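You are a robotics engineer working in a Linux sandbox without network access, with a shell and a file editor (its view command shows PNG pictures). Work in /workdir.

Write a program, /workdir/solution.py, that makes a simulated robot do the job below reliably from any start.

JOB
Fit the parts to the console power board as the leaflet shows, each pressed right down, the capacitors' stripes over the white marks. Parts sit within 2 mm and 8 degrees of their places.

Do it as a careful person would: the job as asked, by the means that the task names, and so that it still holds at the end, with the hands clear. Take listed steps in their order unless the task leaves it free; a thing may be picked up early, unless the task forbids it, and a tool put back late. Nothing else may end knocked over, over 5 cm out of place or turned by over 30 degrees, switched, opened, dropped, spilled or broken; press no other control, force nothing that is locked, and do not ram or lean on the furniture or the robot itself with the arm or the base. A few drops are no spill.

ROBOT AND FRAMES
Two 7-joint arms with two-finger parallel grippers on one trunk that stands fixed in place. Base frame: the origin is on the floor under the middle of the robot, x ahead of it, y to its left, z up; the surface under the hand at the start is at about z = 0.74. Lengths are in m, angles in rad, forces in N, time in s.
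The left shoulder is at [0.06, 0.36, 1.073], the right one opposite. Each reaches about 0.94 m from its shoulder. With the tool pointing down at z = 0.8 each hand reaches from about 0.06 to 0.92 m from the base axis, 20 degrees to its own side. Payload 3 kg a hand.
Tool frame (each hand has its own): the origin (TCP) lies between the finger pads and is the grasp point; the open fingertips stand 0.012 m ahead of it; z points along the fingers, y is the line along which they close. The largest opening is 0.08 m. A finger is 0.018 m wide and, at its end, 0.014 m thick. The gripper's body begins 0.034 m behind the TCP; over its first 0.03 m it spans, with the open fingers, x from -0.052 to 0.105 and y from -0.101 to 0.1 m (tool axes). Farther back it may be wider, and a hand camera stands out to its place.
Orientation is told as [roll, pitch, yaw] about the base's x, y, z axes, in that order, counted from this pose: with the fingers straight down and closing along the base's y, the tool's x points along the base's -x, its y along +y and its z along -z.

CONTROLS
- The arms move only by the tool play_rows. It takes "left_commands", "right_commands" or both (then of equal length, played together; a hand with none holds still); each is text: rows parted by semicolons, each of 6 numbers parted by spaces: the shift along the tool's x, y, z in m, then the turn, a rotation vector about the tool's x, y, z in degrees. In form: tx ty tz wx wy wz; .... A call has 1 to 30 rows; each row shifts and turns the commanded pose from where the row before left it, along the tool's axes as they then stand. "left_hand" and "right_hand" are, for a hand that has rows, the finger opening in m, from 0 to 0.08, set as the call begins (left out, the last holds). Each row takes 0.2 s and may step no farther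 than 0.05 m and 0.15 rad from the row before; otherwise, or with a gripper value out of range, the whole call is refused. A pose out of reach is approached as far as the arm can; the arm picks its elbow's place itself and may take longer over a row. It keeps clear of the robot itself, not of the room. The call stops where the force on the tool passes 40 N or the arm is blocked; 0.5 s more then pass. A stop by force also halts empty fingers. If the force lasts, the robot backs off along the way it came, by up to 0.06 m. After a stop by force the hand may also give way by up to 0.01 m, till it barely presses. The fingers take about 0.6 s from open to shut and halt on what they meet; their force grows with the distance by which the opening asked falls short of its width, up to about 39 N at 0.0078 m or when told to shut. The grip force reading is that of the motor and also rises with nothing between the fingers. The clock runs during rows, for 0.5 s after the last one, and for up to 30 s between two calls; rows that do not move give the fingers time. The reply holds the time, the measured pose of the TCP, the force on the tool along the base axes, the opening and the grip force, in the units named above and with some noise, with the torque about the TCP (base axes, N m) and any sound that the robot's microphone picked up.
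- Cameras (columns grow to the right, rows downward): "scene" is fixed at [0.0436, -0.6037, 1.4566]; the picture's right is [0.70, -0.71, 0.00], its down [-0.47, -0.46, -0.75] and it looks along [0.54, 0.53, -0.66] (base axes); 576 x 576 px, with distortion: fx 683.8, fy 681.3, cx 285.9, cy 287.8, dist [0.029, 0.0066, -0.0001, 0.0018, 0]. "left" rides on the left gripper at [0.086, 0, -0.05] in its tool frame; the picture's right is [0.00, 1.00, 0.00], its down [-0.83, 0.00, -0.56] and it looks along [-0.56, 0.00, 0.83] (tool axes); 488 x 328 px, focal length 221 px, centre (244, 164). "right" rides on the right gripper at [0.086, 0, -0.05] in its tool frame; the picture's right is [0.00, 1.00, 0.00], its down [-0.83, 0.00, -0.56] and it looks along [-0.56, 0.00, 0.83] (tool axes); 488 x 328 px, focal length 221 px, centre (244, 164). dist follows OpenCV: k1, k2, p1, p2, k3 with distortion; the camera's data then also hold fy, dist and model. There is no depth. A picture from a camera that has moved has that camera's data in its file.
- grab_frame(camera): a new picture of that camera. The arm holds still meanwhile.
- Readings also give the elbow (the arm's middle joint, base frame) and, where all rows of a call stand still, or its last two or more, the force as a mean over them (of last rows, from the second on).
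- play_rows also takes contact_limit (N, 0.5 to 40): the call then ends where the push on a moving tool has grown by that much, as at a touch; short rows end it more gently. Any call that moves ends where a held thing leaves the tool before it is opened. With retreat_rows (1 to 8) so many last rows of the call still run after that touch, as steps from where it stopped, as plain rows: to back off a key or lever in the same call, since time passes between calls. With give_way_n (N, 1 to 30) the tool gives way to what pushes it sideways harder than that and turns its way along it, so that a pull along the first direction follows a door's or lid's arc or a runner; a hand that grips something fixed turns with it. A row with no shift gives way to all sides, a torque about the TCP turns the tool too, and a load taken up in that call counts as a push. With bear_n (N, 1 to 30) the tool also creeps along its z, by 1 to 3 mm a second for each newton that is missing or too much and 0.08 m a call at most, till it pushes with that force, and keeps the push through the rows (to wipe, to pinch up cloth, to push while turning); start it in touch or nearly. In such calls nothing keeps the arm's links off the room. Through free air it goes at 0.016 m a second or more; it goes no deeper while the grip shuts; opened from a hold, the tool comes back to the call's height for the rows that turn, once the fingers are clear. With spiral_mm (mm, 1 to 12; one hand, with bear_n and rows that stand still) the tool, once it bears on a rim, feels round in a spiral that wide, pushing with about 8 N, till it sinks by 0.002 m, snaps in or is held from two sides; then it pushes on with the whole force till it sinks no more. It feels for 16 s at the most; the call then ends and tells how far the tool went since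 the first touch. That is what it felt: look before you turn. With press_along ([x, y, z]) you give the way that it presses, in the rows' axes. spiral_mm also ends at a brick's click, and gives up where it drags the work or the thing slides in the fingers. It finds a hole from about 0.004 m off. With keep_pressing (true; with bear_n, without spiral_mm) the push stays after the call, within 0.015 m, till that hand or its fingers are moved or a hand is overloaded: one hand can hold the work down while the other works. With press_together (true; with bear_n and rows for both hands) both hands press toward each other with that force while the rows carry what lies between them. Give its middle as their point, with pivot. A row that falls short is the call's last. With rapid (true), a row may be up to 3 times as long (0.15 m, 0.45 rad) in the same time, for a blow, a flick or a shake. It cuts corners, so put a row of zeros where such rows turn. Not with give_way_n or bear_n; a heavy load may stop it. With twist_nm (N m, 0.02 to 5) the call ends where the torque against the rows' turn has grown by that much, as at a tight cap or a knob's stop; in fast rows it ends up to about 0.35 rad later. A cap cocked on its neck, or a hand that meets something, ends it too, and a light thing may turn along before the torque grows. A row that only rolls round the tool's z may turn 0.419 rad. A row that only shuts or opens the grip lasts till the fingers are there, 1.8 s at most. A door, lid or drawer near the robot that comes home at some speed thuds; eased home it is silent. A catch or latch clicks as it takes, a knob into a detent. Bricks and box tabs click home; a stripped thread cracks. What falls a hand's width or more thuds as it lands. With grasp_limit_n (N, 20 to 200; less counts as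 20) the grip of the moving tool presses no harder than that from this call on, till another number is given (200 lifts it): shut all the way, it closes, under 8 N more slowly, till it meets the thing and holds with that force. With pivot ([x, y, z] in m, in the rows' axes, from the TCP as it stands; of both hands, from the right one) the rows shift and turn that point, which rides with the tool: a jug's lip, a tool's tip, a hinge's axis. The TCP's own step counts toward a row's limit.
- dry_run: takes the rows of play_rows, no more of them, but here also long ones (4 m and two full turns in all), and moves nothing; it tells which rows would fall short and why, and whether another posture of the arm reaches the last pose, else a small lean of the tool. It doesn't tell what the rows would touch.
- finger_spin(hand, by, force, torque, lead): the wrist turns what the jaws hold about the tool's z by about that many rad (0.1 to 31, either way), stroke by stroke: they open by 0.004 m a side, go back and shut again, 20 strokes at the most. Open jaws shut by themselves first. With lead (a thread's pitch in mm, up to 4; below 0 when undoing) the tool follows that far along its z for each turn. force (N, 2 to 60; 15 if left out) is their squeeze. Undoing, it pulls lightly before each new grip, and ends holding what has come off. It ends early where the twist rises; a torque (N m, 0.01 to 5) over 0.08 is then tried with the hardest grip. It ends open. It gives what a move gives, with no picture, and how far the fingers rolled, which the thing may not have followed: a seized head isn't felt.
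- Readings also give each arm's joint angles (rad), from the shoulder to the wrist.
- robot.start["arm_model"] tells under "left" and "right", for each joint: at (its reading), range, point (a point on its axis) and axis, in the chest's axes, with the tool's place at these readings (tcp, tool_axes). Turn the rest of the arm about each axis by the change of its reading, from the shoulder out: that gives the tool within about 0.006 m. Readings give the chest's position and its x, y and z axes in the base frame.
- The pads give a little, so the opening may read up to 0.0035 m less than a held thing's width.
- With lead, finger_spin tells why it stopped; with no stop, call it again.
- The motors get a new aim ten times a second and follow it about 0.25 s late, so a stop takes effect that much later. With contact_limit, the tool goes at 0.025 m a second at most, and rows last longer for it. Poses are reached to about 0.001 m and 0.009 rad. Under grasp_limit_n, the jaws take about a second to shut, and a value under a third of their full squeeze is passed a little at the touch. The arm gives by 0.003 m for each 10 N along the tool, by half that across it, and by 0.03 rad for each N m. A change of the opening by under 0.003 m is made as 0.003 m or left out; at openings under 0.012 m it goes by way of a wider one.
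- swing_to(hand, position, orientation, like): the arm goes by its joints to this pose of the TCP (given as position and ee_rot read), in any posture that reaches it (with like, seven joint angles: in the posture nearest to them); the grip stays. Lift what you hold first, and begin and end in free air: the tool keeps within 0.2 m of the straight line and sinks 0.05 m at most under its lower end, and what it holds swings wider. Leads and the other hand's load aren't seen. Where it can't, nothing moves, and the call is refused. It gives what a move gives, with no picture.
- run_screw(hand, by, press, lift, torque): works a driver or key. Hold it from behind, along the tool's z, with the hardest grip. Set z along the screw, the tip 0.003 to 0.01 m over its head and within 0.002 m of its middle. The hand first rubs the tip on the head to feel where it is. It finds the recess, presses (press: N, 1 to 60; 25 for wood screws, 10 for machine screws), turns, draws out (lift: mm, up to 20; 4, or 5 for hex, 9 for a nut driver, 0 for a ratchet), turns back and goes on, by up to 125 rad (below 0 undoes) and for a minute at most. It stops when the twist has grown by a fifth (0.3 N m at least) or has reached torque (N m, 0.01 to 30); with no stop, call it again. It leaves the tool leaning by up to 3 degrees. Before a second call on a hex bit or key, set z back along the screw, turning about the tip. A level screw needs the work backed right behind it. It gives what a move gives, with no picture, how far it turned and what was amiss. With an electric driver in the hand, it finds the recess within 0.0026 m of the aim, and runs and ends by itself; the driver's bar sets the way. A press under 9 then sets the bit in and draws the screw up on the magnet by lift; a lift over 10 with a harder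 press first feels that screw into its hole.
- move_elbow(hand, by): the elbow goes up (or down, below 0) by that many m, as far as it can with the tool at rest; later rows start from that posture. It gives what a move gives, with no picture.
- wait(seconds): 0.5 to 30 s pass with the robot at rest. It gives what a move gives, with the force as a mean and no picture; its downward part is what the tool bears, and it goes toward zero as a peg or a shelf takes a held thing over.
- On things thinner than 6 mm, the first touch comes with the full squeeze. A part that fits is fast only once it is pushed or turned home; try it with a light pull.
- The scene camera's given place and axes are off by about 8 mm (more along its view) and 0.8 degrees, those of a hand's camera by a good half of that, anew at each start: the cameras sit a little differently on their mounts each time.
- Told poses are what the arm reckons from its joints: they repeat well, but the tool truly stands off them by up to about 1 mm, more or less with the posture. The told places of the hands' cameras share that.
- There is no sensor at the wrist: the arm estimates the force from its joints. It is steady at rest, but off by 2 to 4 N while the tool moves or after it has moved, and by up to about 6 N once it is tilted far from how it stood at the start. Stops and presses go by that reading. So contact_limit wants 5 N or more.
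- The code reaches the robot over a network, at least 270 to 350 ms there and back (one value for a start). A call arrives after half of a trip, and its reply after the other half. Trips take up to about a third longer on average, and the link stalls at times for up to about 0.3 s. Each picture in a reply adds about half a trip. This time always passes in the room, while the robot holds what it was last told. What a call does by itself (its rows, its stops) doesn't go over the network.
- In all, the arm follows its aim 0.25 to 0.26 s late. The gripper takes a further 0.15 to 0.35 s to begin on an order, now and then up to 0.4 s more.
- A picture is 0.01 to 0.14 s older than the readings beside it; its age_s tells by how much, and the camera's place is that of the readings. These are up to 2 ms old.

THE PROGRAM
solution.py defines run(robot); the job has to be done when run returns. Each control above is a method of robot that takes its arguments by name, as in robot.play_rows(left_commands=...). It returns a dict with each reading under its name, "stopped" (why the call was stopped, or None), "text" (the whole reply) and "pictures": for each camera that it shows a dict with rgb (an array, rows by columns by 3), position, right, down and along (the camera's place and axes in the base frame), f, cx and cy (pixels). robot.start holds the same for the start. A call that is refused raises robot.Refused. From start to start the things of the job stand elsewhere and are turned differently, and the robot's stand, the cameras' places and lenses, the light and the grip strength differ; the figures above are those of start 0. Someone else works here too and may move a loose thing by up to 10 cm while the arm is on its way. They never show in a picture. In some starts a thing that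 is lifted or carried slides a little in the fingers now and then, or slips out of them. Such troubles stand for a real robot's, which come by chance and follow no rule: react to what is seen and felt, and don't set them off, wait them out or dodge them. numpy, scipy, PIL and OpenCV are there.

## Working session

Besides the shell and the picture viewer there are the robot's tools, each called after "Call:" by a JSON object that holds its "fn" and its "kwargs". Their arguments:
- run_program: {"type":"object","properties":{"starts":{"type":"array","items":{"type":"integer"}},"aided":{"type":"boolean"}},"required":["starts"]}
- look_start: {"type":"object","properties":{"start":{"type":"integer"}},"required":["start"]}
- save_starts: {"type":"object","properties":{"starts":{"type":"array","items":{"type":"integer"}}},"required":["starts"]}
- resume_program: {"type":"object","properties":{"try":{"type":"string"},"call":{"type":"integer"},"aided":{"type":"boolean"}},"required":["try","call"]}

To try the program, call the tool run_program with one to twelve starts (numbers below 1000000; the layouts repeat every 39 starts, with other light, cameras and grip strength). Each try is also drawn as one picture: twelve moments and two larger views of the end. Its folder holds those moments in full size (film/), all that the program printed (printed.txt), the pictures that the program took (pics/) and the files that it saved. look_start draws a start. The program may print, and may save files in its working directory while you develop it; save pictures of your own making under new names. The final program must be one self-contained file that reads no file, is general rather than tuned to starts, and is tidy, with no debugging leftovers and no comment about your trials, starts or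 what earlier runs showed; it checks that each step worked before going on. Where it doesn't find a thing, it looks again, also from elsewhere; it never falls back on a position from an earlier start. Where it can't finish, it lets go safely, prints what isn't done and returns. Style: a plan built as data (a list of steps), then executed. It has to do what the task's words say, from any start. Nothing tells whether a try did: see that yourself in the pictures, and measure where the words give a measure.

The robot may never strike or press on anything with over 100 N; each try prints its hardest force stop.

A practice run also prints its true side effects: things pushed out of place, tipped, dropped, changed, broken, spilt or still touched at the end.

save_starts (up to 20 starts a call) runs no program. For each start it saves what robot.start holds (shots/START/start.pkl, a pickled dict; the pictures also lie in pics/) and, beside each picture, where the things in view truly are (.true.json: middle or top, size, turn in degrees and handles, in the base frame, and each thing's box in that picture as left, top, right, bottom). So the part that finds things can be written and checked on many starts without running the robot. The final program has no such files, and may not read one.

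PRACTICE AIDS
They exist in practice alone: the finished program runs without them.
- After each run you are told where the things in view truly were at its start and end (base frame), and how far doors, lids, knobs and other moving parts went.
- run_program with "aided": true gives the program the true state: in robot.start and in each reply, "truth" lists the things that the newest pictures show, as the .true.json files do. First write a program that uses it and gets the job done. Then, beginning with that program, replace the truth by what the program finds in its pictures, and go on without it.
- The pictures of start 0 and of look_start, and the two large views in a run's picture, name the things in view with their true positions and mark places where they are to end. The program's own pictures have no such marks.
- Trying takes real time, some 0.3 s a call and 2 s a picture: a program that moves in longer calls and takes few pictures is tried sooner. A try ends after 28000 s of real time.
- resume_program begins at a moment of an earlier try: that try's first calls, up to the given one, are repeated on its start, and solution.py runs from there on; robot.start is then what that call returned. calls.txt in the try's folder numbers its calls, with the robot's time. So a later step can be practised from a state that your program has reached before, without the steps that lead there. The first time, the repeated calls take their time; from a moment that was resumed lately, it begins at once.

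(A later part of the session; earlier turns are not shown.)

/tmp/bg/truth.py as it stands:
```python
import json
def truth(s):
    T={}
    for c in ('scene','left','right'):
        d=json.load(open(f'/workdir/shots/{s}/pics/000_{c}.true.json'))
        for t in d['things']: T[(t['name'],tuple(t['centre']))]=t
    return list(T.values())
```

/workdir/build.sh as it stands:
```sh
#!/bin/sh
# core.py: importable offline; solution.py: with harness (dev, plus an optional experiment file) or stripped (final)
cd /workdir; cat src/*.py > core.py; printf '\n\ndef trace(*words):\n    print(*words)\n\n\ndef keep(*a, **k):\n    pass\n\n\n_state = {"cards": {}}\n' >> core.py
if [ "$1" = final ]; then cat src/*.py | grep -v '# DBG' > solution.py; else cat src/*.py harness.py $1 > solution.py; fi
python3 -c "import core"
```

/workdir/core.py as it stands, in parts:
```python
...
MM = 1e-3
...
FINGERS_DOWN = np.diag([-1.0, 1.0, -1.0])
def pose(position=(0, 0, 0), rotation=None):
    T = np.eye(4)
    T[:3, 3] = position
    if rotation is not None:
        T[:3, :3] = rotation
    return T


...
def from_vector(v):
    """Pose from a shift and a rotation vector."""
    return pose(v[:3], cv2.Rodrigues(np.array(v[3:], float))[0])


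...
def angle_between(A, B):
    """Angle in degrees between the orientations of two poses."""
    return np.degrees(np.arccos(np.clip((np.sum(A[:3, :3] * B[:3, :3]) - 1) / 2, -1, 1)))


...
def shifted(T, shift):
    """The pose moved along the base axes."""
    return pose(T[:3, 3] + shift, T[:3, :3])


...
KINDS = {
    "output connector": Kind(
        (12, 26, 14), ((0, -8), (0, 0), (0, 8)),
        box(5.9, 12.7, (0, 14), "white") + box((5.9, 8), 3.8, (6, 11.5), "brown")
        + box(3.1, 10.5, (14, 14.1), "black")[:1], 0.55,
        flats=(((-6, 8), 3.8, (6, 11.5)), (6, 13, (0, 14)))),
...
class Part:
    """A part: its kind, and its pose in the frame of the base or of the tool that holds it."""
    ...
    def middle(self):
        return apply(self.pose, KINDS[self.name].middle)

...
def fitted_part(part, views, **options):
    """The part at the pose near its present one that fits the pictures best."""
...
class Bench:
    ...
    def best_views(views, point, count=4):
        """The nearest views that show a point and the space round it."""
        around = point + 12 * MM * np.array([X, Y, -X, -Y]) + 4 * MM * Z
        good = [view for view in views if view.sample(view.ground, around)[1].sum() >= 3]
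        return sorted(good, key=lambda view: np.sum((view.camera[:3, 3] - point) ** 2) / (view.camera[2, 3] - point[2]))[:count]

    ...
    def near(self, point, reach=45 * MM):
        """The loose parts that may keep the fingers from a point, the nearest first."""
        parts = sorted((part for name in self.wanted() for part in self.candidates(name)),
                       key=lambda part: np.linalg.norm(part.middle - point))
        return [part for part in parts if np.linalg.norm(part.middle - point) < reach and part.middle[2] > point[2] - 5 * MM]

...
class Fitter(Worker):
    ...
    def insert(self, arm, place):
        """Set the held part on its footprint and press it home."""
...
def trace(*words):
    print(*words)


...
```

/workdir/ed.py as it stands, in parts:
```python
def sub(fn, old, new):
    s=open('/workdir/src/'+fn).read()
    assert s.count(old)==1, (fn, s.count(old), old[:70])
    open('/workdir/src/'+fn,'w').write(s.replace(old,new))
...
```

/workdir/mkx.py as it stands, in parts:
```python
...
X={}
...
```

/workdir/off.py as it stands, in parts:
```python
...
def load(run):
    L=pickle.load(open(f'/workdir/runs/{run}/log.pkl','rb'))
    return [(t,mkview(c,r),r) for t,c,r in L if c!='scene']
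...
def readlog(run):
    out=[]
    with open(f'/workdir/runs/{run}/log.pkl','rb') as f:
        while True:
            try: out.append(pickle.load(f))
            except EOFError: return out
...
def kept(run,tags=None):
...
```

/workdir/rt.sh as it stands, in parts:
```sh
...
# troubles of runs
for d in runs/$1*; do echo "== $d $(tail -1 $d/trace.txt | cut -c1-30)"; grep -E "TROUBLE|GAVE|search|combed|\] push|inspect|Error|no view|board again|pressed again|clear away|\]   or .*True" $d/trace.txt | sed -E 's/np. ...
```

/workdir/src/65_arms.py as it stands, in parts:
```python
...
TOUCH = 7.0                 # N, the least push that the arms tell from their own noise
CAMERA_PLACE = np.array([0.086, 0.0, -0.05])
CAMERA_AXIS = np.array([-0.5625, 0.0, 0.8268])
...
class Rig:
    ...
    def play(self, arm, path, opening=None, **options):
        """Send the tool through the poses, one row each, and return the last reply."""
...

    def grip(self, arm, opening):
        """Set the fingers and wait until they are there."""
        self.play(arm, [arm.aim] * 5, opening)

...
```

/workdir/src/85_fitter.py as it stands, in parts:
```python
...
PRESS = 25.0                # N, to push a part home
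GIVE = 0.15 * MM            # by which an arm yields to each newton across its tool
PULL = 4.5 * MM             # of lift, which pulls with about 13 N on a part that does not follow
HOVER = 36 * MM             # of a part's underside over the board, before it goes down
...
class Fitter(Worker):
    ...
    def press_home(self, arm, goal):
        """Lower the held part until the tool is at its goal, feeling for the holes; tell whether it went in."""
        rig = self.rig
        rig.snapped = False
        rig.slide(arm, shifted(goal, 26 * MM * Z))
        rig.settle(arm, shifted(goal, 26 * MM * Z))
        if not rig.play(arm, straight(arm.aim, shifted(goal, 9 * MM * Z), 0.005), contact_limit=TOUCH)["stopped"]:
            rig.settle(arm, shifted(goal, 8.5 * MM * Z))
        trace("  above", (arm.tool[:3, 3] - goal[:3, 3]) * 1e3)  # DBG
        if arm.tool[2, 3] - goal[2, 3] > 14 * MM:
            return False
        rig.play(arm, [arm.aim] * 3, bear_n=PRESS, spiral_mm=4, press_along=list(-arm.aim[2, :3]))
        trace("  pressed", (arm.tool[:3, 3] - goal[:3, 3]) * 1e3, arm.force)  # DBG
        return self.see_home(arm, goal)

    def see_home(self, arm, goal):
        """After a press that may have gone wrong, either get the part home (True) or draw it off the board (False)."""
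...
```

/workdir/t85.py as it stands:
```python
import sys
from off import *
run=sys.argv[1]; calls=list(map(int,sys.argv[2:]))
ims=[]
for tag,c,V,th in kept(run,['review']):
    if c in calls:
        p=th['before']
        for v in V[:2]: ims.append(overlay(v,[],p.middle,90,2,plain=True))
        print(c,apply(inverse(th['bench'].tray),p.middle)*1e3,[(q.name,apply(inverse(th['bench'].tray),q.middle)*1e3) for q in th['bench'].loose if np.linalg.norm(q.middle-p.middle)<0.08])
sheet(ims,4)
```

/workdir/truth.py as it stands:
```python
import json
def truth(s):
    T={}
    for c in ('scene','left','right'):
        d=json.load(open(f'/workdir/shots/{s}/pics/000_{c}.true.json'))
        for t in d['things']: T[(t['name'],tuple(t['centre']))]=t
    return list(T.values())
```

```bash
cd /workdir && export OMP_NUM_THREADS=1 OPENBLAS_NUM_THREADS=1 && cat > t88.py <<'E'
import sys
from off import *
run,a,b,h=sys.argv[1],int(sys.argv[2]),int(sys.argv[3]),sys.argv[4]
L=readlog(run)
def tool(r): return pose(r[h+'_position'],Rotation.from_euler('xyz',r[h+'_ee_rot']).as_matrix()@FINGERS_DOWN)
last=None
for i,(n,args,r) in enumerate(L[:b+1]):
    if h+'_position' not in r: continue
    T=tool(r)
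    if i>=a and n=='play_rows' and h+'_commands' in args:
        G=last
        for row in args[h+'_commands'].split(';'):
            v=np.array(row.split(),float); v[3:]=np.radians(v[3:]); G=G@from_vector(v)
        print(i,len(args[h+'_commands'].split(';')),'miss mm',(T[:3,3]-G[:3,3])*1e3,'deg',round(angle_between(T,G),1),'F',r[h+'_contact_force'],r[h+'_torque'],str(r['stopped'])[:40])
    last=T
E
python3 t88.py 035_start139 190 203 right;python3 t88.py 035_start136 674 688 right; grep -c "fell short" runs/02[0-7]*/trace.txt | grep -v ":0"
```

```text
191 10 miss mm [ 0.02 -0.75  0.38] deg 0.3 F [-0.8, 0.0, -0.2] [0.2, 0.02, 0.05] None
194 17 miss mm [0.55 0.85 0.12] deg 0.4 F [1.3, 0.2, -0.7] [0.18, 0.33, 0.02] None
197 13 miss mm [-0.41 -0.27 -0.08] deg 0.4 F [0.9, -0.5, 0.3] [0.15, -0.15, 0.03] None
199 4 miss mm [1.85 1.   5.57] deg 0.4 F [0.1, 0.6, 12.9] [0.46, 0.09, 0.01] None
200 5 miss mm [0. 0. 0.] deg 0.1 F [0.3, 0.7, 13.2] [0.44, 0.11, 0.0] None
201 6 miss mm [-1.69 -0.46 -5.96] deg 0.3 F [0.0, -0.5, -1.0] [0.12, -0.11, -0.1] None
203 30 miss mm [-0.19 -0.89  0.48] deg 0.1 F [-1.4, -0.2, 1.4] [0.26, 0.09, 0.03] None
674 4 miss mm [0.32 0.02 0.31] deg 0.2 F [1.0, 1.8, 2.1] [-0.51, -0.21, 0.31] None
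675 1 miss mm [-0.26  0.17  0.4 ] deg 0.1 F [1.0, 2.2, 2.0] [-0.51, -0.18, 0.2] None
676 5 miss mm [ 0.41 -0.79  1.85] deg 0.6 F [0.6, 2.3, 5.6] [-0.89, -0.1, 0.28] None
677 1 miss mm [ 0.48 -0.3   1.96] deg 0.7 F [1.4, 0.8, 9.3] [-1.29, 0.03, 0.3] None
678 1 miss mm [ 0.18 -0.4   2.16] deg 0.5 F [2.0, 1.7, 12.5] [-1.7, -0.1, 0.3] None
679 5 miss mm [-0.1 -0.1 -0.1] deg 0.3 F [1.8, 2.0, 14.0] [-1.78, -0.14, 0.25] None
686 9 miss mm [ -1.84   0.22 -13.4 ] deg 1.7 F [0.6, 2.6, 1.0] [-0.43, 0.03, 0.02] None
688 11 miss mm [-0.72  0.42  0.05] deg 0.1 F [0.1, 2.6, 1.9] [-0.3, -0.3, 0.1] None
runs/020_start55/trace.txt:1
runs/023_start104/trace.txt:1
runs/023_start31/trace.txt:1
runs/027_start44/trace.txt:2
runs/027_start72/trace.txt:10
```

```bash
cd /workdir && export OMP_NUM_THREADS=1 OPENBLAS_NUM_THREADS=1 && python3 t85.py 035_start139 195 208; python3 - <<'E'
import sys; sys.path.insert(0,'/workdir')
from off import *
L=readlog('035_start139')
for i in (192,198,204):
    for t in L[i][2].get('truth',[]):
        if np.linalg.norm(np.array(t['centre'][:2])-(0.69,-0.27))<0.08: print(i,t)
for tag,c,V,th in kept('035_start139',['review']):
    if c==195:
        for q in th['bench'].loose:
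            if np.linalg.norm(q.middle[:2]-(0.69,-0.27))<0.08: print(q.name,q.middle*1e3,q.pose[2,:3],q.planted,q.gain,q.share)
E
grep "^\[19[2-5]" runs/035_start139/trace.txt | cut -c1-150
```

```text
195 [189.62  67.51   6.97] [('film capacitor', array([189.62,  67.51,   6.97])), ('large capacitor', array([240.75,  44.57,  10.98])), ('small capacitor', array([159.98,  80.62,  21.52]))]
208 [189.29  67.56   7.67] [('large capacitor', array([240.57,  46.13,  10.67])), ('small capacitor', array([159.98,  80.62,  21.52])), ('film capacitor', array([189.29,  67.56,   7.67]))]
192 {'name': 'film capacitor', 'centre': [0.695, -0.277, 0.756], 'size': [0.026, 0.011, 0.026], 'yaw': -47.0, 'tilt': 101, 'foot_top_z': [0.748, 0.764]}
192 {'name': 'large capacitor', 'centre': [0.673, -0.328, 0.759], 'size': [0.022, 0.022, 0.043], 'yaw': -42.0, 'tilt': 90, 'foot_top_z': [0.747, 0.771]}
192 {'name': 'small capacitor', 'centre': [0.705, -0.25, 0.766], 'size': [0.016, 0.016, 0.032], 'yaw': -90.0, 'tilt': 0, 'foot_top_z': [0.75, 0.782]}
198 {'name': 'film capacitor', 'centre': [0.695, -0.277, 0.756], 'size': [0.026, 0.011, 0.026], 'yaw': -47.0, 'tilt': 101, 'foot_top_z': [0.748, 0.764]}
198 {'name': 'large capacitor', 'centre': [0.673, -0.328, 0.759], 'size': [0.022, 0.022, 0.043], 'yaw': -42.0, 'tilt': 90, 'foot_top_z': [0.747, 0.771]}
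198 {'name': 'small capacitor', 'centre': [0.705, -0.25, 0.766], 'size': [0.016, 0.016, 0.032], 'yaw': -90.0, 'tilt': 0, 'foot_top_z': [0.75, 0.782]}
204 {'name': 'film capacitor', 'centre': [0.695, -0.277, 0.756], 'size': [0.026, 0.011, 0.026], 'yaw': -47.0, 'tilt': 101, 'foot_top_z': [0.748, 0.764]}
204 {'name': 'large capacitor', 'centre': [0.673, -0.328, 0.759], 'size': [0.022, 0.022, 0.043], 'yaw': -42.0, 'tilt': 90, 'foot_top_z': [0.747, 0.771]}
204 {'name': 'small capacitor', 'centre': [0.705, -0.25, 0.766], 'size': [0.016, 0.016, 0.032], 'yaw': -90.0, 'tilt': 0, 'foot_top_z': [0.75, 0.782]}
film capacitor [ 691.94 -279.95  755.03] [-0.    0.98 -0.2 ] False 430.0884488692916 0.6245077215791504
large capacitor [ 669.02 -331.09  759.05] [1.   0.05 0.02] False 308.96765194653074 0.34075170832599794
small capacitor [ 705.05 -250.31  769.58] [0. 0. 1.] True 152.13513527820274 0.33434467393542855
[195 348s cpu48]     ends 769 668 had 0 now 101
[195 348s cpu48]   review film capacitor [ 691.99 -279.96  755.78] [-0.01  0.98 -0.2 ] 359 0.65 False 999
[195 348s cpu48] fetch C1 5.2 right (array([ 0.  , 11.78,  1.21]), array([-0.  , -0.81,  0.59]), np.float64(0.29), np.float64(0.032))
```

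View /workdir/v/a.png

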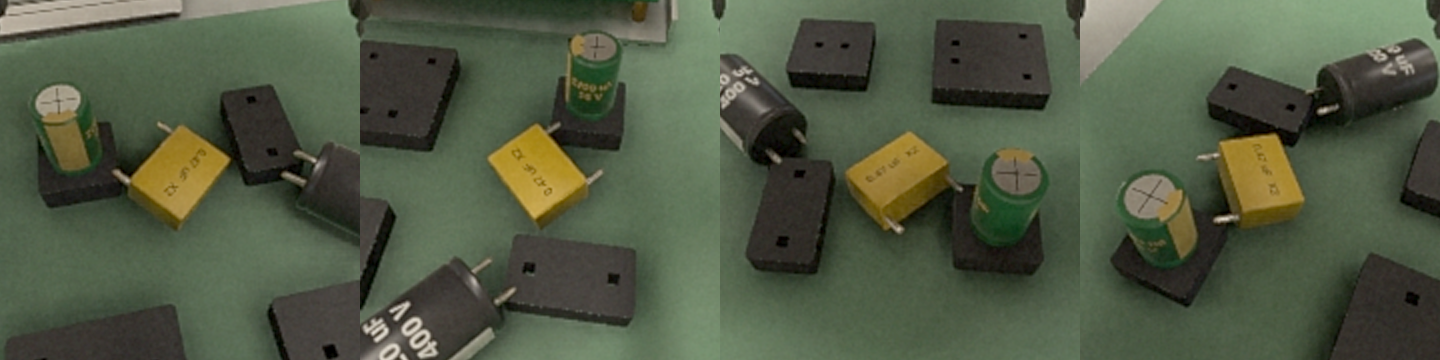

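```bash
cd /workdir && export OMP_NUM_THREADS=1 OPENBLAS_NUM_THREADS=1 && cat > /tmp/e.py <<'E'
from ed import *
sub('85_fitter.py','''        trace("  pressed", (arm.tool[:3, 3] - goal[:3, 3]) * 1e3, arm.force)  # DBG
''','''        trace("  pressed", (arm.tool[:3, 3] - goal[:3, 3]) * 1e3, arm.force)  # DBG
        rig.ease_off(arm)
''')
sub('85_fitter.py','''GIVE = 0.15 * MM            # by which an arm yields to each newton across its tool
''','')
sub('65_arms.py','''CAMERA_PLACE =''','''GIVE = 0.15 * MM            # by which an arm yields to each newton across its tool, and twice that along it
CAMERA_PLACE =''')
sub('65_arms.py','''    def grip(self, arm, opening):''','''    def ease_off(self, arm):
        """Take back a push that the tool has kept up, until it barely presses."""
        for _ in range(3):
            if arm.force[2] > TOUCH:
                self.play(arm, [shifted(arm.tool, 2 * GIVE * arm.force[2] * Z)] * 2)
                trace("    eased", arm.tool[:3, 3] * 1e3, arm.force)  # DBG
                arm.aim = arm.tool

    def grip(self, arm, opening):''')
E
./e.sh; cat > xb.py <<'E'
def experiment(fitter, X):
    arm, rig, goal = X["arm"], fitter.rig, X["goal"]
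    rig.ease_off(arm)
    print("eased", (arm.tool[:3, 3] - goal[:3, 3]) * 1e3, arm.force)
    print("home", fitter.see_home(arm, goal), rig.snapped, (arm.tool[:3, 3] - goal[:3, 3]) * 1e3, arm.force)
E
python3 mkx.py 035_start141 344 xb.py load && ./build.sh xr.py; (timeout 1500 python3 mock.py 3 "drop=0.02,slide=0.03,shove=0.002,deaf=0.05,seed=1" > /tmp/mock.txt 2>&1 &)
```

```text
(no output)
```

Call:
{"fn": "resume_program", "kwargs": {"try": "035_start141", "call": 344, "aided": true}}

```text
start 141: the program ran to its end; ended at 646 s after 14 calls; force stops 0; side effects: power transformer is still touched; picture: runs/038_start141/film.png
truly, at the start (base frame, m): mains connector middle [0.536, 0.359, 0.749], turned 85.0 degrees; disc varistor middle [0.415, 0.23, 0.763], turned -90.0 degrees; film capacitor middle [0.532, -0.18, 0.753], turned -103.0 degrees; copper choke middle [0.622, 0.355, 0.753], turned -12.0 degrees; bridge rectifier middle [0.415, -0.15, 0.763], turned 90.0 degrees; large capacitor middle [0.456, 0.217, 0.759], turned -175.0 degrees; large capacitor middle [0.472, -0.184, 0.759], turned -90.0 degrees; transistor heat sink middle [0.503, 0.307, 0.756], turned 15.0 degrees; transformer middle [0.402, 0.006, 0.765], turned 58.0 degrees; small capacitor middle [0.648, 0.269, 0.748], turned 1.0 degrees; small capacitor middle [0.599, -0.159, 0.756], turned 140.0 degrees; small capacitor middle [0.415, 0.138, 0.756], turned -158.0 degrees; output connector middle [0.392, -0.096, 0.755], turned 70.0 degrees; leaflet middle [0.73, 0.01, 0.873], turned -90.0 degrees; console power board middle [0.515, 0.01, 0.757], turned -90.0 degrees; green job tray middle [0.475, 0.01, 0.767], turned -90.0 degrees
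truly, at the end (base frame, m): mains connector middle [0.481, 0.101, 0.77], turned -91.0 degrees; disc varistor middle [0.519, 0.094, 0.772], turned -91.0 degrees; film capacitor middle [0.555, 0.091, 0.772], turned -91.0 degrees; copper choke middle [0.552, 0.047, 0.775], turned -91.0 degrees; bridge rectifier middle [0.516, 0.048, 0.772], turned -91.0 degrees; large capacitor middle [0.456, 0.217, 0.759], turned -175.0 degrees; large capacitor middle [0.472, -0.184, 0.759], turned -90.0 degrees; transistor heat sink middle [0.504, 0.307, 0.756], turned 15.0 degrees; transformer middle [0.514, -0.015, 0.796], turned -90.0 degrees; small capacitor middle [0.599, -0.159, 0.756], turned 140.0 degrees; small capacitor middle [0.415, 0.138, 0.756], turned -158.0 degrees; output connector middle [0.514, -0.096, 0.769], turned -91.0 degrees; console power board middle [0.514, 0.004, 0.757], turned -91.0 degrees; green job tray middle [0.475, 0.01, 0.767], turned -90.0 degrees; leaflet middle [0.73, 0.01, 0.873], turned -90.0 degrees
eased [-1.76 -0.37  1.57] [2.3 6.2 2.6]
home False False [ 1.94  0.93 18.87] [-2.1  0.3 -1. ]
```

```bash
cd /workdir && ./build.sh && sleep 120; tail -5 /tmp/mock.txt | cut -c1-200; rm -rf /tmp/src_039; cp -r src /tmp/src_039
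```

```text
Stopped, as the large capacitor did not go into C3. Not fitted: C3.
3 fitted 12 calls 1205 time 1973 cpu 633 MB 274 {}
```

```bash
cd /workdir && grep -E "TROUBLE|FITTED|push|clear|comes free|driven" /tmp/mock.txt | cut -c1-110 | tail -50; wc -l mock.py /tmp/mock.txt; grep -n "trace" mock.py | head
```

```text
  179 mock.py
    2 /tmp/mock.txt
  181 total
2:import sys, pickle, time, os, traceback
37:    def note(s,*w): core.trace('MOCK',*w); s.notes.append(w)
175:    core.trace=tr
177:    except Exception: tr(traceback.format_exc()); print(traceback.format_exc())
```

```bash
cd /workdir && sed -n 160,179p mock.py; f=$(ls -t /tmp/mock* mock_* 2>/dev/null | head -5); echo $f
```

```text
            table=np.zeros((len(shape.materials)+1,3),np.float32)
            for l,nr in zip(shape.labels,shape.normals@T[:3,:3].T): table[l]=COL[shape.materials[l-1]]*(.75+.25*nr@LIGHT)
            col=table[lab]
            if shape is BOARD_SHAPE:
                v=View('',None,np.array([2*lens[0],*(2*(lens[1:]-(x0,y0))+.5)]),C,C,0)
                if not hasattr(s,'pr'): s.pr=print_of_board(np.zeros(2),BOARD_HALF,.25e-3)/255
                w=cv2.warpPerspective(s.pr,v.warp(T,-BOARD_HALF,.25e-3),lab.shape[::-1])[...,None]*(lab>0)[...,None]; col=col*(1-w)+w*1.6
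            win=np.s_[2*y0:2*y1,2*x0:2*x1]; f=n>near[win]; img[win][f]=col[f]; near[win][f]=n[f]
        img=blurred(cv2.resize(img,(488,328),interpolation=cv2.INTER_AREA),.6)*115+s.rng.normal(0,2,(328,488,3))
        told=a.tool@a.eye
        return {'text':'','pictures':{camera:dict(rgb=np.clip(img,0,255).astype(np.uint8),f=lens[0],cx=lens[1],cy=lens[2],position=told[:3,3],right=told[:3,0],along=told[:3,2])}}
if __name__=='__main__':
    n=int(sys.argv[1]); opts=eval('dict(%s)'%(sys.argv[2] if len(sys.argv)>2 else ''))
    m=Mock(n,**opts); os.makedirs('mk',exist_ok=True); f=open(f'mk/{n}.txt','w')
    def tr(*w): print(f'[{m.calls} {m.t:.0f}s cpu{time.process_time():.0f}]',*w,file=f,flush=True)
    core.trace=tr
    try: core.run(m)
    except Exception: tr(traceback.format_exc()); print(traceback.format_exc())
    from collections import Counter
    print(n,'fitted',sum(bool(t.fitted) for t in m.things),'calls',m.calls,'time',round(m.t),'cpu',round(time.process_time()),'MB',__import__('resource').getrusage(0).ru_maxrss>>10,dict(Counter(w[0] for w in m.notes if w[0].isupper())))
/tmp/mock.txt
```

```bash
cd /workdir && grep -E "TROUBLE|FITTED|push|clear|comes free|driven|MOCK" mk/3.txt | sed -e 's/np.float64//g; s/array//g; s/ cpu[0-9]*//; s/  */ /g' | cut -c1-130 | tail -42
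```

```text
[577 999s] TROUBLE the fingers did not meet the part
[586 1019s] push would cost 9.6 clearing inf None
[594 1033s] MOCK bad grip small capacitor
[596 1038s] TROUBLE the fingers did not meet the part
[605 1057s] push would cost 9.6 clearing inf None
[612 1070s] MOCK bad grip small capacitor
[614 1075s] TROUBLE the fingers did not meet the part
[621 1088s] push would cost 9.8 clearing inf None
[630 1108s] MOCK bad grip small capacitor
[632 1113s] TROUBLE the fingers did not meet the part
[642 1137s] push would cost 9.6 clearing inf None
[642 1137s] push left [-13.85 -14.42 0. ] ((-43.84381098968266), ([ 0.19, -0.18, 0. ])) 0.08 False
[647 1150s] MOCK pushed small capacitor
[656 1169s] push would cost 10.7 clearing inf None
[662 1178s] MOCK bad grip small capacitor
[664 1184s] TROUBLE the fingers did not meet the part
[670 1196s] push would cost 10.7 clearing inf None
[692 1238s] MOCK second grip moves it 0.2 0.4
[703 1263s] MOCK press C6 [ 0.04 -0.02 8.78] [ 0.33 -0.19 0.14]
[706 1267s] FITTED C6
[735 1312s] MOCK second grip moves it 0.0 0.0
[745 1334s] MOCK press Q1 [ 0.02 -0.03 9.17] [ 0.21 -0. -0. ]
[748 1338s] FITTED Q1
[754 1347s] TROUBLE the part is not where it was
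[769 1367s] TROUBLE the part is not where it was
[784 1388s] TROUBLE the part is not where it was
[821 1454s] MOCK second grip moves it 0.3 0.4
[831 1472s] MOCK press C2 [-0.17 -0.14 9.09] [-0.06 0.11 0.14]
[834 1477s] FITTED C2
[880 1534s] TROUBLE the part is not where it was
[895 1555s] TROUBLE the part is not where it was
[910 1575s] TROUBLE the part is not where it was
[971 1657s] TROUBLE the part is not where it was
[986 1678s] TROUBLE the part is not where it was
[1001 1698s] TROUBLE the part is not where it was
[1016 1718s] TROUBLE the part is not where it was
[1031 1739s] TROUBLE the part is not where it was
[1089 1815s] TROUBLE the part is not where it was
[1104 1836s] TROUBLE the part is not where it was
[1119 1856s] TROUBLE the part is not where it was
[1134 1876s] TROUBLE the part is not where it was
[1149 1897s] TROUBLE the part is not where it was
```

```bash
cd /workdir && awk '{split(substr($1,2),x," "); if (x[1]+0>=748) print}' mk/3.txt | grep -v -E "mark|settle|spin|ends" | sed -e 's/np.float64//g; s/array//g; s/ cpu[0-9]*//; s/  */ /g' | cut -c1-150 | head -60; cat shots/3/pics/*scene.true.json | python3 -c "
import json,sys
for t in json.load(sys.stdin) if True else []:
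    print(t) if 'large' in str(t) else None" 2>&1 | cut -c1-200
```

```text
[748 1338s] board moved [ 0.01 0.01 -0. ] 2
[748 1338s] FITTED Q1
[754 1347s] TROUBLE the part is not where it was
[754 1347s] search round large capacitor [ 474.65 -387.06 748.29]
[763 1359s] spot [ 478.65 -385.06 756.29] 3 large capacitor [ 474.98 -387.09 759.32] 472 0.58 False
[769 1367s] TROUBLE the part is not where it was
[769 1367s] search round large capacitor [ 474.98 -387.09 748.29]
[778 1380s] spot [ 478.98 -385.09 756.29] 3 large capacitor [ 475.01 -386.88 759.28] 468 0.58 False
[784 1388s] TROUBLE the part is not where it was
[784 1388s] search round large capacitor [ 475.01 -386.88 748.29]
[793 1402s] combed []
[799 1412s] review large capacitor [449.08 118.96 759.36] [-0.73 0.69 -0.01] 512 0.65 False 109
[799 1412s] fetch C2 1.0 left (([-7.51, 4.96, 6. ]), ([ 0.83, -0.55, -0. ]), (0.57), (0.036))
[803 1424s] hover [-0.11 -0.09 0.08] 0.3 504 0.68
[805 1428s] close in [ 0.01 -0.01 0.02]
[806 1430s] grip 21.2 of 22.0
[807 1431s] draw out [-0.62 0.37 -1.23] 0.0 4.5
[808 1433s] meet [-185. 40. 100.]
[816 1448s] measure [ 0.21 -0.64 -0.05] [-0.32 -0.38 -0.08] 232 0.45
[816 1448s] hand over [ 0. 0. 30.] [-0.5 0.87 0. ] 1.0
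[820 1453s] close in [ 0. -0.01 0.01]
[821 1454s] MOCK second grip moves it 0.3 0.4
[821 1455s] grip 21.2 of 22.0
[828 1468s] slide 0.2 [ 0.16 -0.01 -0.02] [ 0.07 0.19 -0.27] 0.76
[828 1468s] board moved [-0.42 0.08 -0.04] 2
[830 1471s] above [-0.01 -0. 8.99]
[831 1472s] MOCK press C2 [-0.17 -0.14 9.09] [-0.06 0.11 0.14]
[831 1472s] pressed [-0.01 -0. -0.1 ] [ 1.06 -1.81 0.56]
[834 1477s] board moved [-0.02 -0.02 -0. ] 1
[834 1477s] FITTED C2
[834 1477s] search table large capacitor
[874 1525s] spot [ 477.93 -384.69 756.29] 3 large capacitor [ 474.77 -387.13 759.96] 538 0.57 False
[880 1534s] TROUBLE the part is not where it was
[880 1534s] search round large capacitor [ 474.77 -387.13 748.29]
[889 1546s] spot [ 478.77 -385.13 756.29] 3 large capacitor [ 475.08 -387.28 759.18] 466 0.57 False
[895 1555s] TROUBLE the part is not where it was
[895 1555s] search round large capacitor [ 475.08 -387.28 748.29]
[904 1567s] spot [ 479.08 -385.28 756.29] 3 large capacitor [ 474.94 -386.88 759.36] 468 0.58 False
[910 1575s] TROUBLE the part is not where it was
[910 1575s] search round large capacitor [ 474.94 -386.88 748.29]
[919 1589s] combed []
[919 1589s] search table large capacitor
[965 1648s] spot [ 479.93 -384.09 756.29] 4 large capacitor [ 474.73 -386.94 759.97] 523 0.57 False
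[971 1657s] TROUBLE the part is not where it was
[971 1657s] search round large capacitor [ 474.73 -386.94 748.29]
[980 1669s] spot [ 478.73 -384.94 756.29] 3 large capacitor [ 474.95 -387.19 759.45] 473 0.58 False
[986 1678s] TROUBLE the part is not where it was
[986 1678s] search round large capacitor [ 474.95 -387.19 748.29]
[995 1690s] spot [ 478.95 -385.19 756.29] 3 large capacitor [ 474.94 -387.01 759.35] 479 0.58 False
[1001 1698s] TROUBLE the part is not where it was
[1001 1698s] search round large capacitor [ 474.94 -387.01 748.29]
[1010 1709s] spot [ 478.94 -385.02 756.29] 3 large capacitor [ 475.07 -387.25 759.33] 469 0.58 False
[1016 1718s] TROUBLE the part is not where it was
[1016 1718s] search round large capacitor [ 475.07 -387.25 748.29]
[1025 1731s] spot [ 479.07 -385.25 756.29] 3 large capacitor [ 475.04 -387.03 759.28] 471 0.58 False
[1031 1739s] TROUBLE the part is not where it was
[1031 1739s] search round large capacitor [ 475.04 -387.03 748.29]
[1040 1752s] combed []
[1040 1752s] search table large capacitor
[1083 1807s] spot [ 478.63 -386.09 756.29] 3 large capacitor [ 474.65 -386.71 759.82] 520 0.56 False
```

```bash
cd /workdir && export OMP_NUM_THREADS=1 OPENBLAS_NUM_THREADS=1 && grep -n "pattern" src/*.py | cut -c1-200; cat > t89.py <<'E'
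import sys,glob,os
from off import *
res={}
for d in sorted(glob.glob('runs/02[37]_*')+glob.glob('runs/035_*')):
    run=os.path.basename(d)
    for tag,c,V,th in kept(run,['review']):
        p=th['before']; near=th['bench'].best_views(V,p.middle)
        if len(near)<2: continue
        T=[t for t in (near[0].truth or []) if t['name']==p.name and np.linalg.norm(np.array(t['centre'])-p.middle)<9*MM]
        if not T or p.planted: continue
        q=fitted_part(Part(p.name,p.pose),near)
        res.setdefault(p.name,[]).append((round(q.share,2),round(q.ripple,3),run[4:],c,bool(q.credible)))
for k,v in res.items():
    K=KINDS[k]
    print(k,len(v),'need',round(0.45*K.distinct,2),K.pattern,'\n  share',[x for x in sorted(v)[:4]],'\n  ripple',sorted(x[1] for x in v)[:6], '\n  not credible',[x for x in v if not x[4]])
E
timeout 570 python3 t89.py | sed 's/np.float64//g'
```

```text
src/20_models.py:102:    pattern: float = 0.08           # the least share of its outline that shows a fine pattern, as no shadow does
src/20_models.py:157:        can(11, 36, "black", "stripe", "white print", 41), 0.22, round=True, pattern=0.3),
src/40_fit.py:146:    of that is finely patterned), and the normal equations for a step of the pose in the base frame."""
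src/70_bench.py:25:    ripple: float = 0.0         # the share of its outline in which the pictures show a fine pattern
src/70_bench.py:40:        return distinct and self.gain > 15 and self.ripple > kind.pattern
output connector 49 need 0.25 0.08 
  share [((0.46), (0.341), 'start144', 77, True), ((0.47), (0.415), 'start68', 76, True), ((0.53), (0.403), 'start107', 76, True), ((0.53), (0.453), 'start129', 96, True)] 
  ripple [(0.264), (0.31), (0.318), (0.329), (0.341), (0.347)] 
  not credible []
mains connector 45 need 0.14 0.08 
  share [((0.31), (0.435), 'start41', 122, True), ((0.33), (0.289), 'start130', 131, True), ((0.34), (0.331), 'start141', 121, True), ((0.35), (0.325), 'start139', 144, True)] 
  ripple [(0.271), (0.288), (0.288), (0.288), (0.289), (0.309)] 
  not credible []
film capacitor 53 need 0.27 0.08 
  share [((0.34), (0.317), 'start34', 262, True), ((0.56), (0.351), 'start141', 166, True), ((0.57), (0.368), 'start139', 225, True), ((0.6), (0.344), 'start139', 249, True)] 
  ripple [(0.227), (0.239), (0.248), (0.251), (0.256), (0.261)] 
  not credible []
copper choke 38 need 0.18 0.08 
  share [((0.3), (0.552), 'start45', 304, True), ((0.31), (0.543), 'start141', 275, True), ((0.34), (0.525), 'start44', 305, True), ((0.34), (0.549), 'start82', 290, True)] 
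  ripple [(0.471), (0.471), (0.474), (0.476), (0.493), (0.498)] 
  not credible []
transformer 37 need 0.22 0.08 
  share [((0.46), (0.319), 'start30', 328, True), ((0.47), (0.45), 'start48', 346, True), ((0.47), (0.469), 'start68', 352, True), ((0.48), (0.423), 'start127', 365, True)] 
  ripple [(0.319), (0.357), (0.362), (0.371), (0.382), (0.397)] 
  not credible []
small capacitor 158 need 0.09 0.08 
  share [((0.06), (0.486), 'start124', 531, False), ((0.07), (0.436), 'start34', 609, False), ((0.16), (0.378), 'start31', 477, True), ((0.17), (0.437), 'start41', 431, True)] 
  ripple [(0.348), (0.375), (0.378), (0.382), (0.389), (0.391)] 
  not credible [((0.07), (0.436), 'start34', 609, False), ((0.06), (0.486), 'start124', 531, False)]
transistor heat sink 39 need 0.18 0.08 
  share [((0.08), (0.671), 'start135', 555, True), ((0.15), (0.596), 'start45', 501, True), ((0.17), (0.664), 'start45', 535, True), ((0.24), (0.627), 'start139', 584, True)] 
  ripple [(0.509), (0.551), (0.565), (0.568), (0.587), (0.591)] 
  not credible []
large capacitor 67 need 0.1 0.3 
  share [((0.2), (0.544), 'start124', 631, True), ((0.22), (0.523), 'start141', 620, True), ((0.24), (0.535), 'start129', 683, True), ((0.24), (0.538), 'start135', 661, True)] 
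  ripple [(0.415), (0.418), (0.444), (0.468), (0.468), (0.471)] 
  not credible []
```

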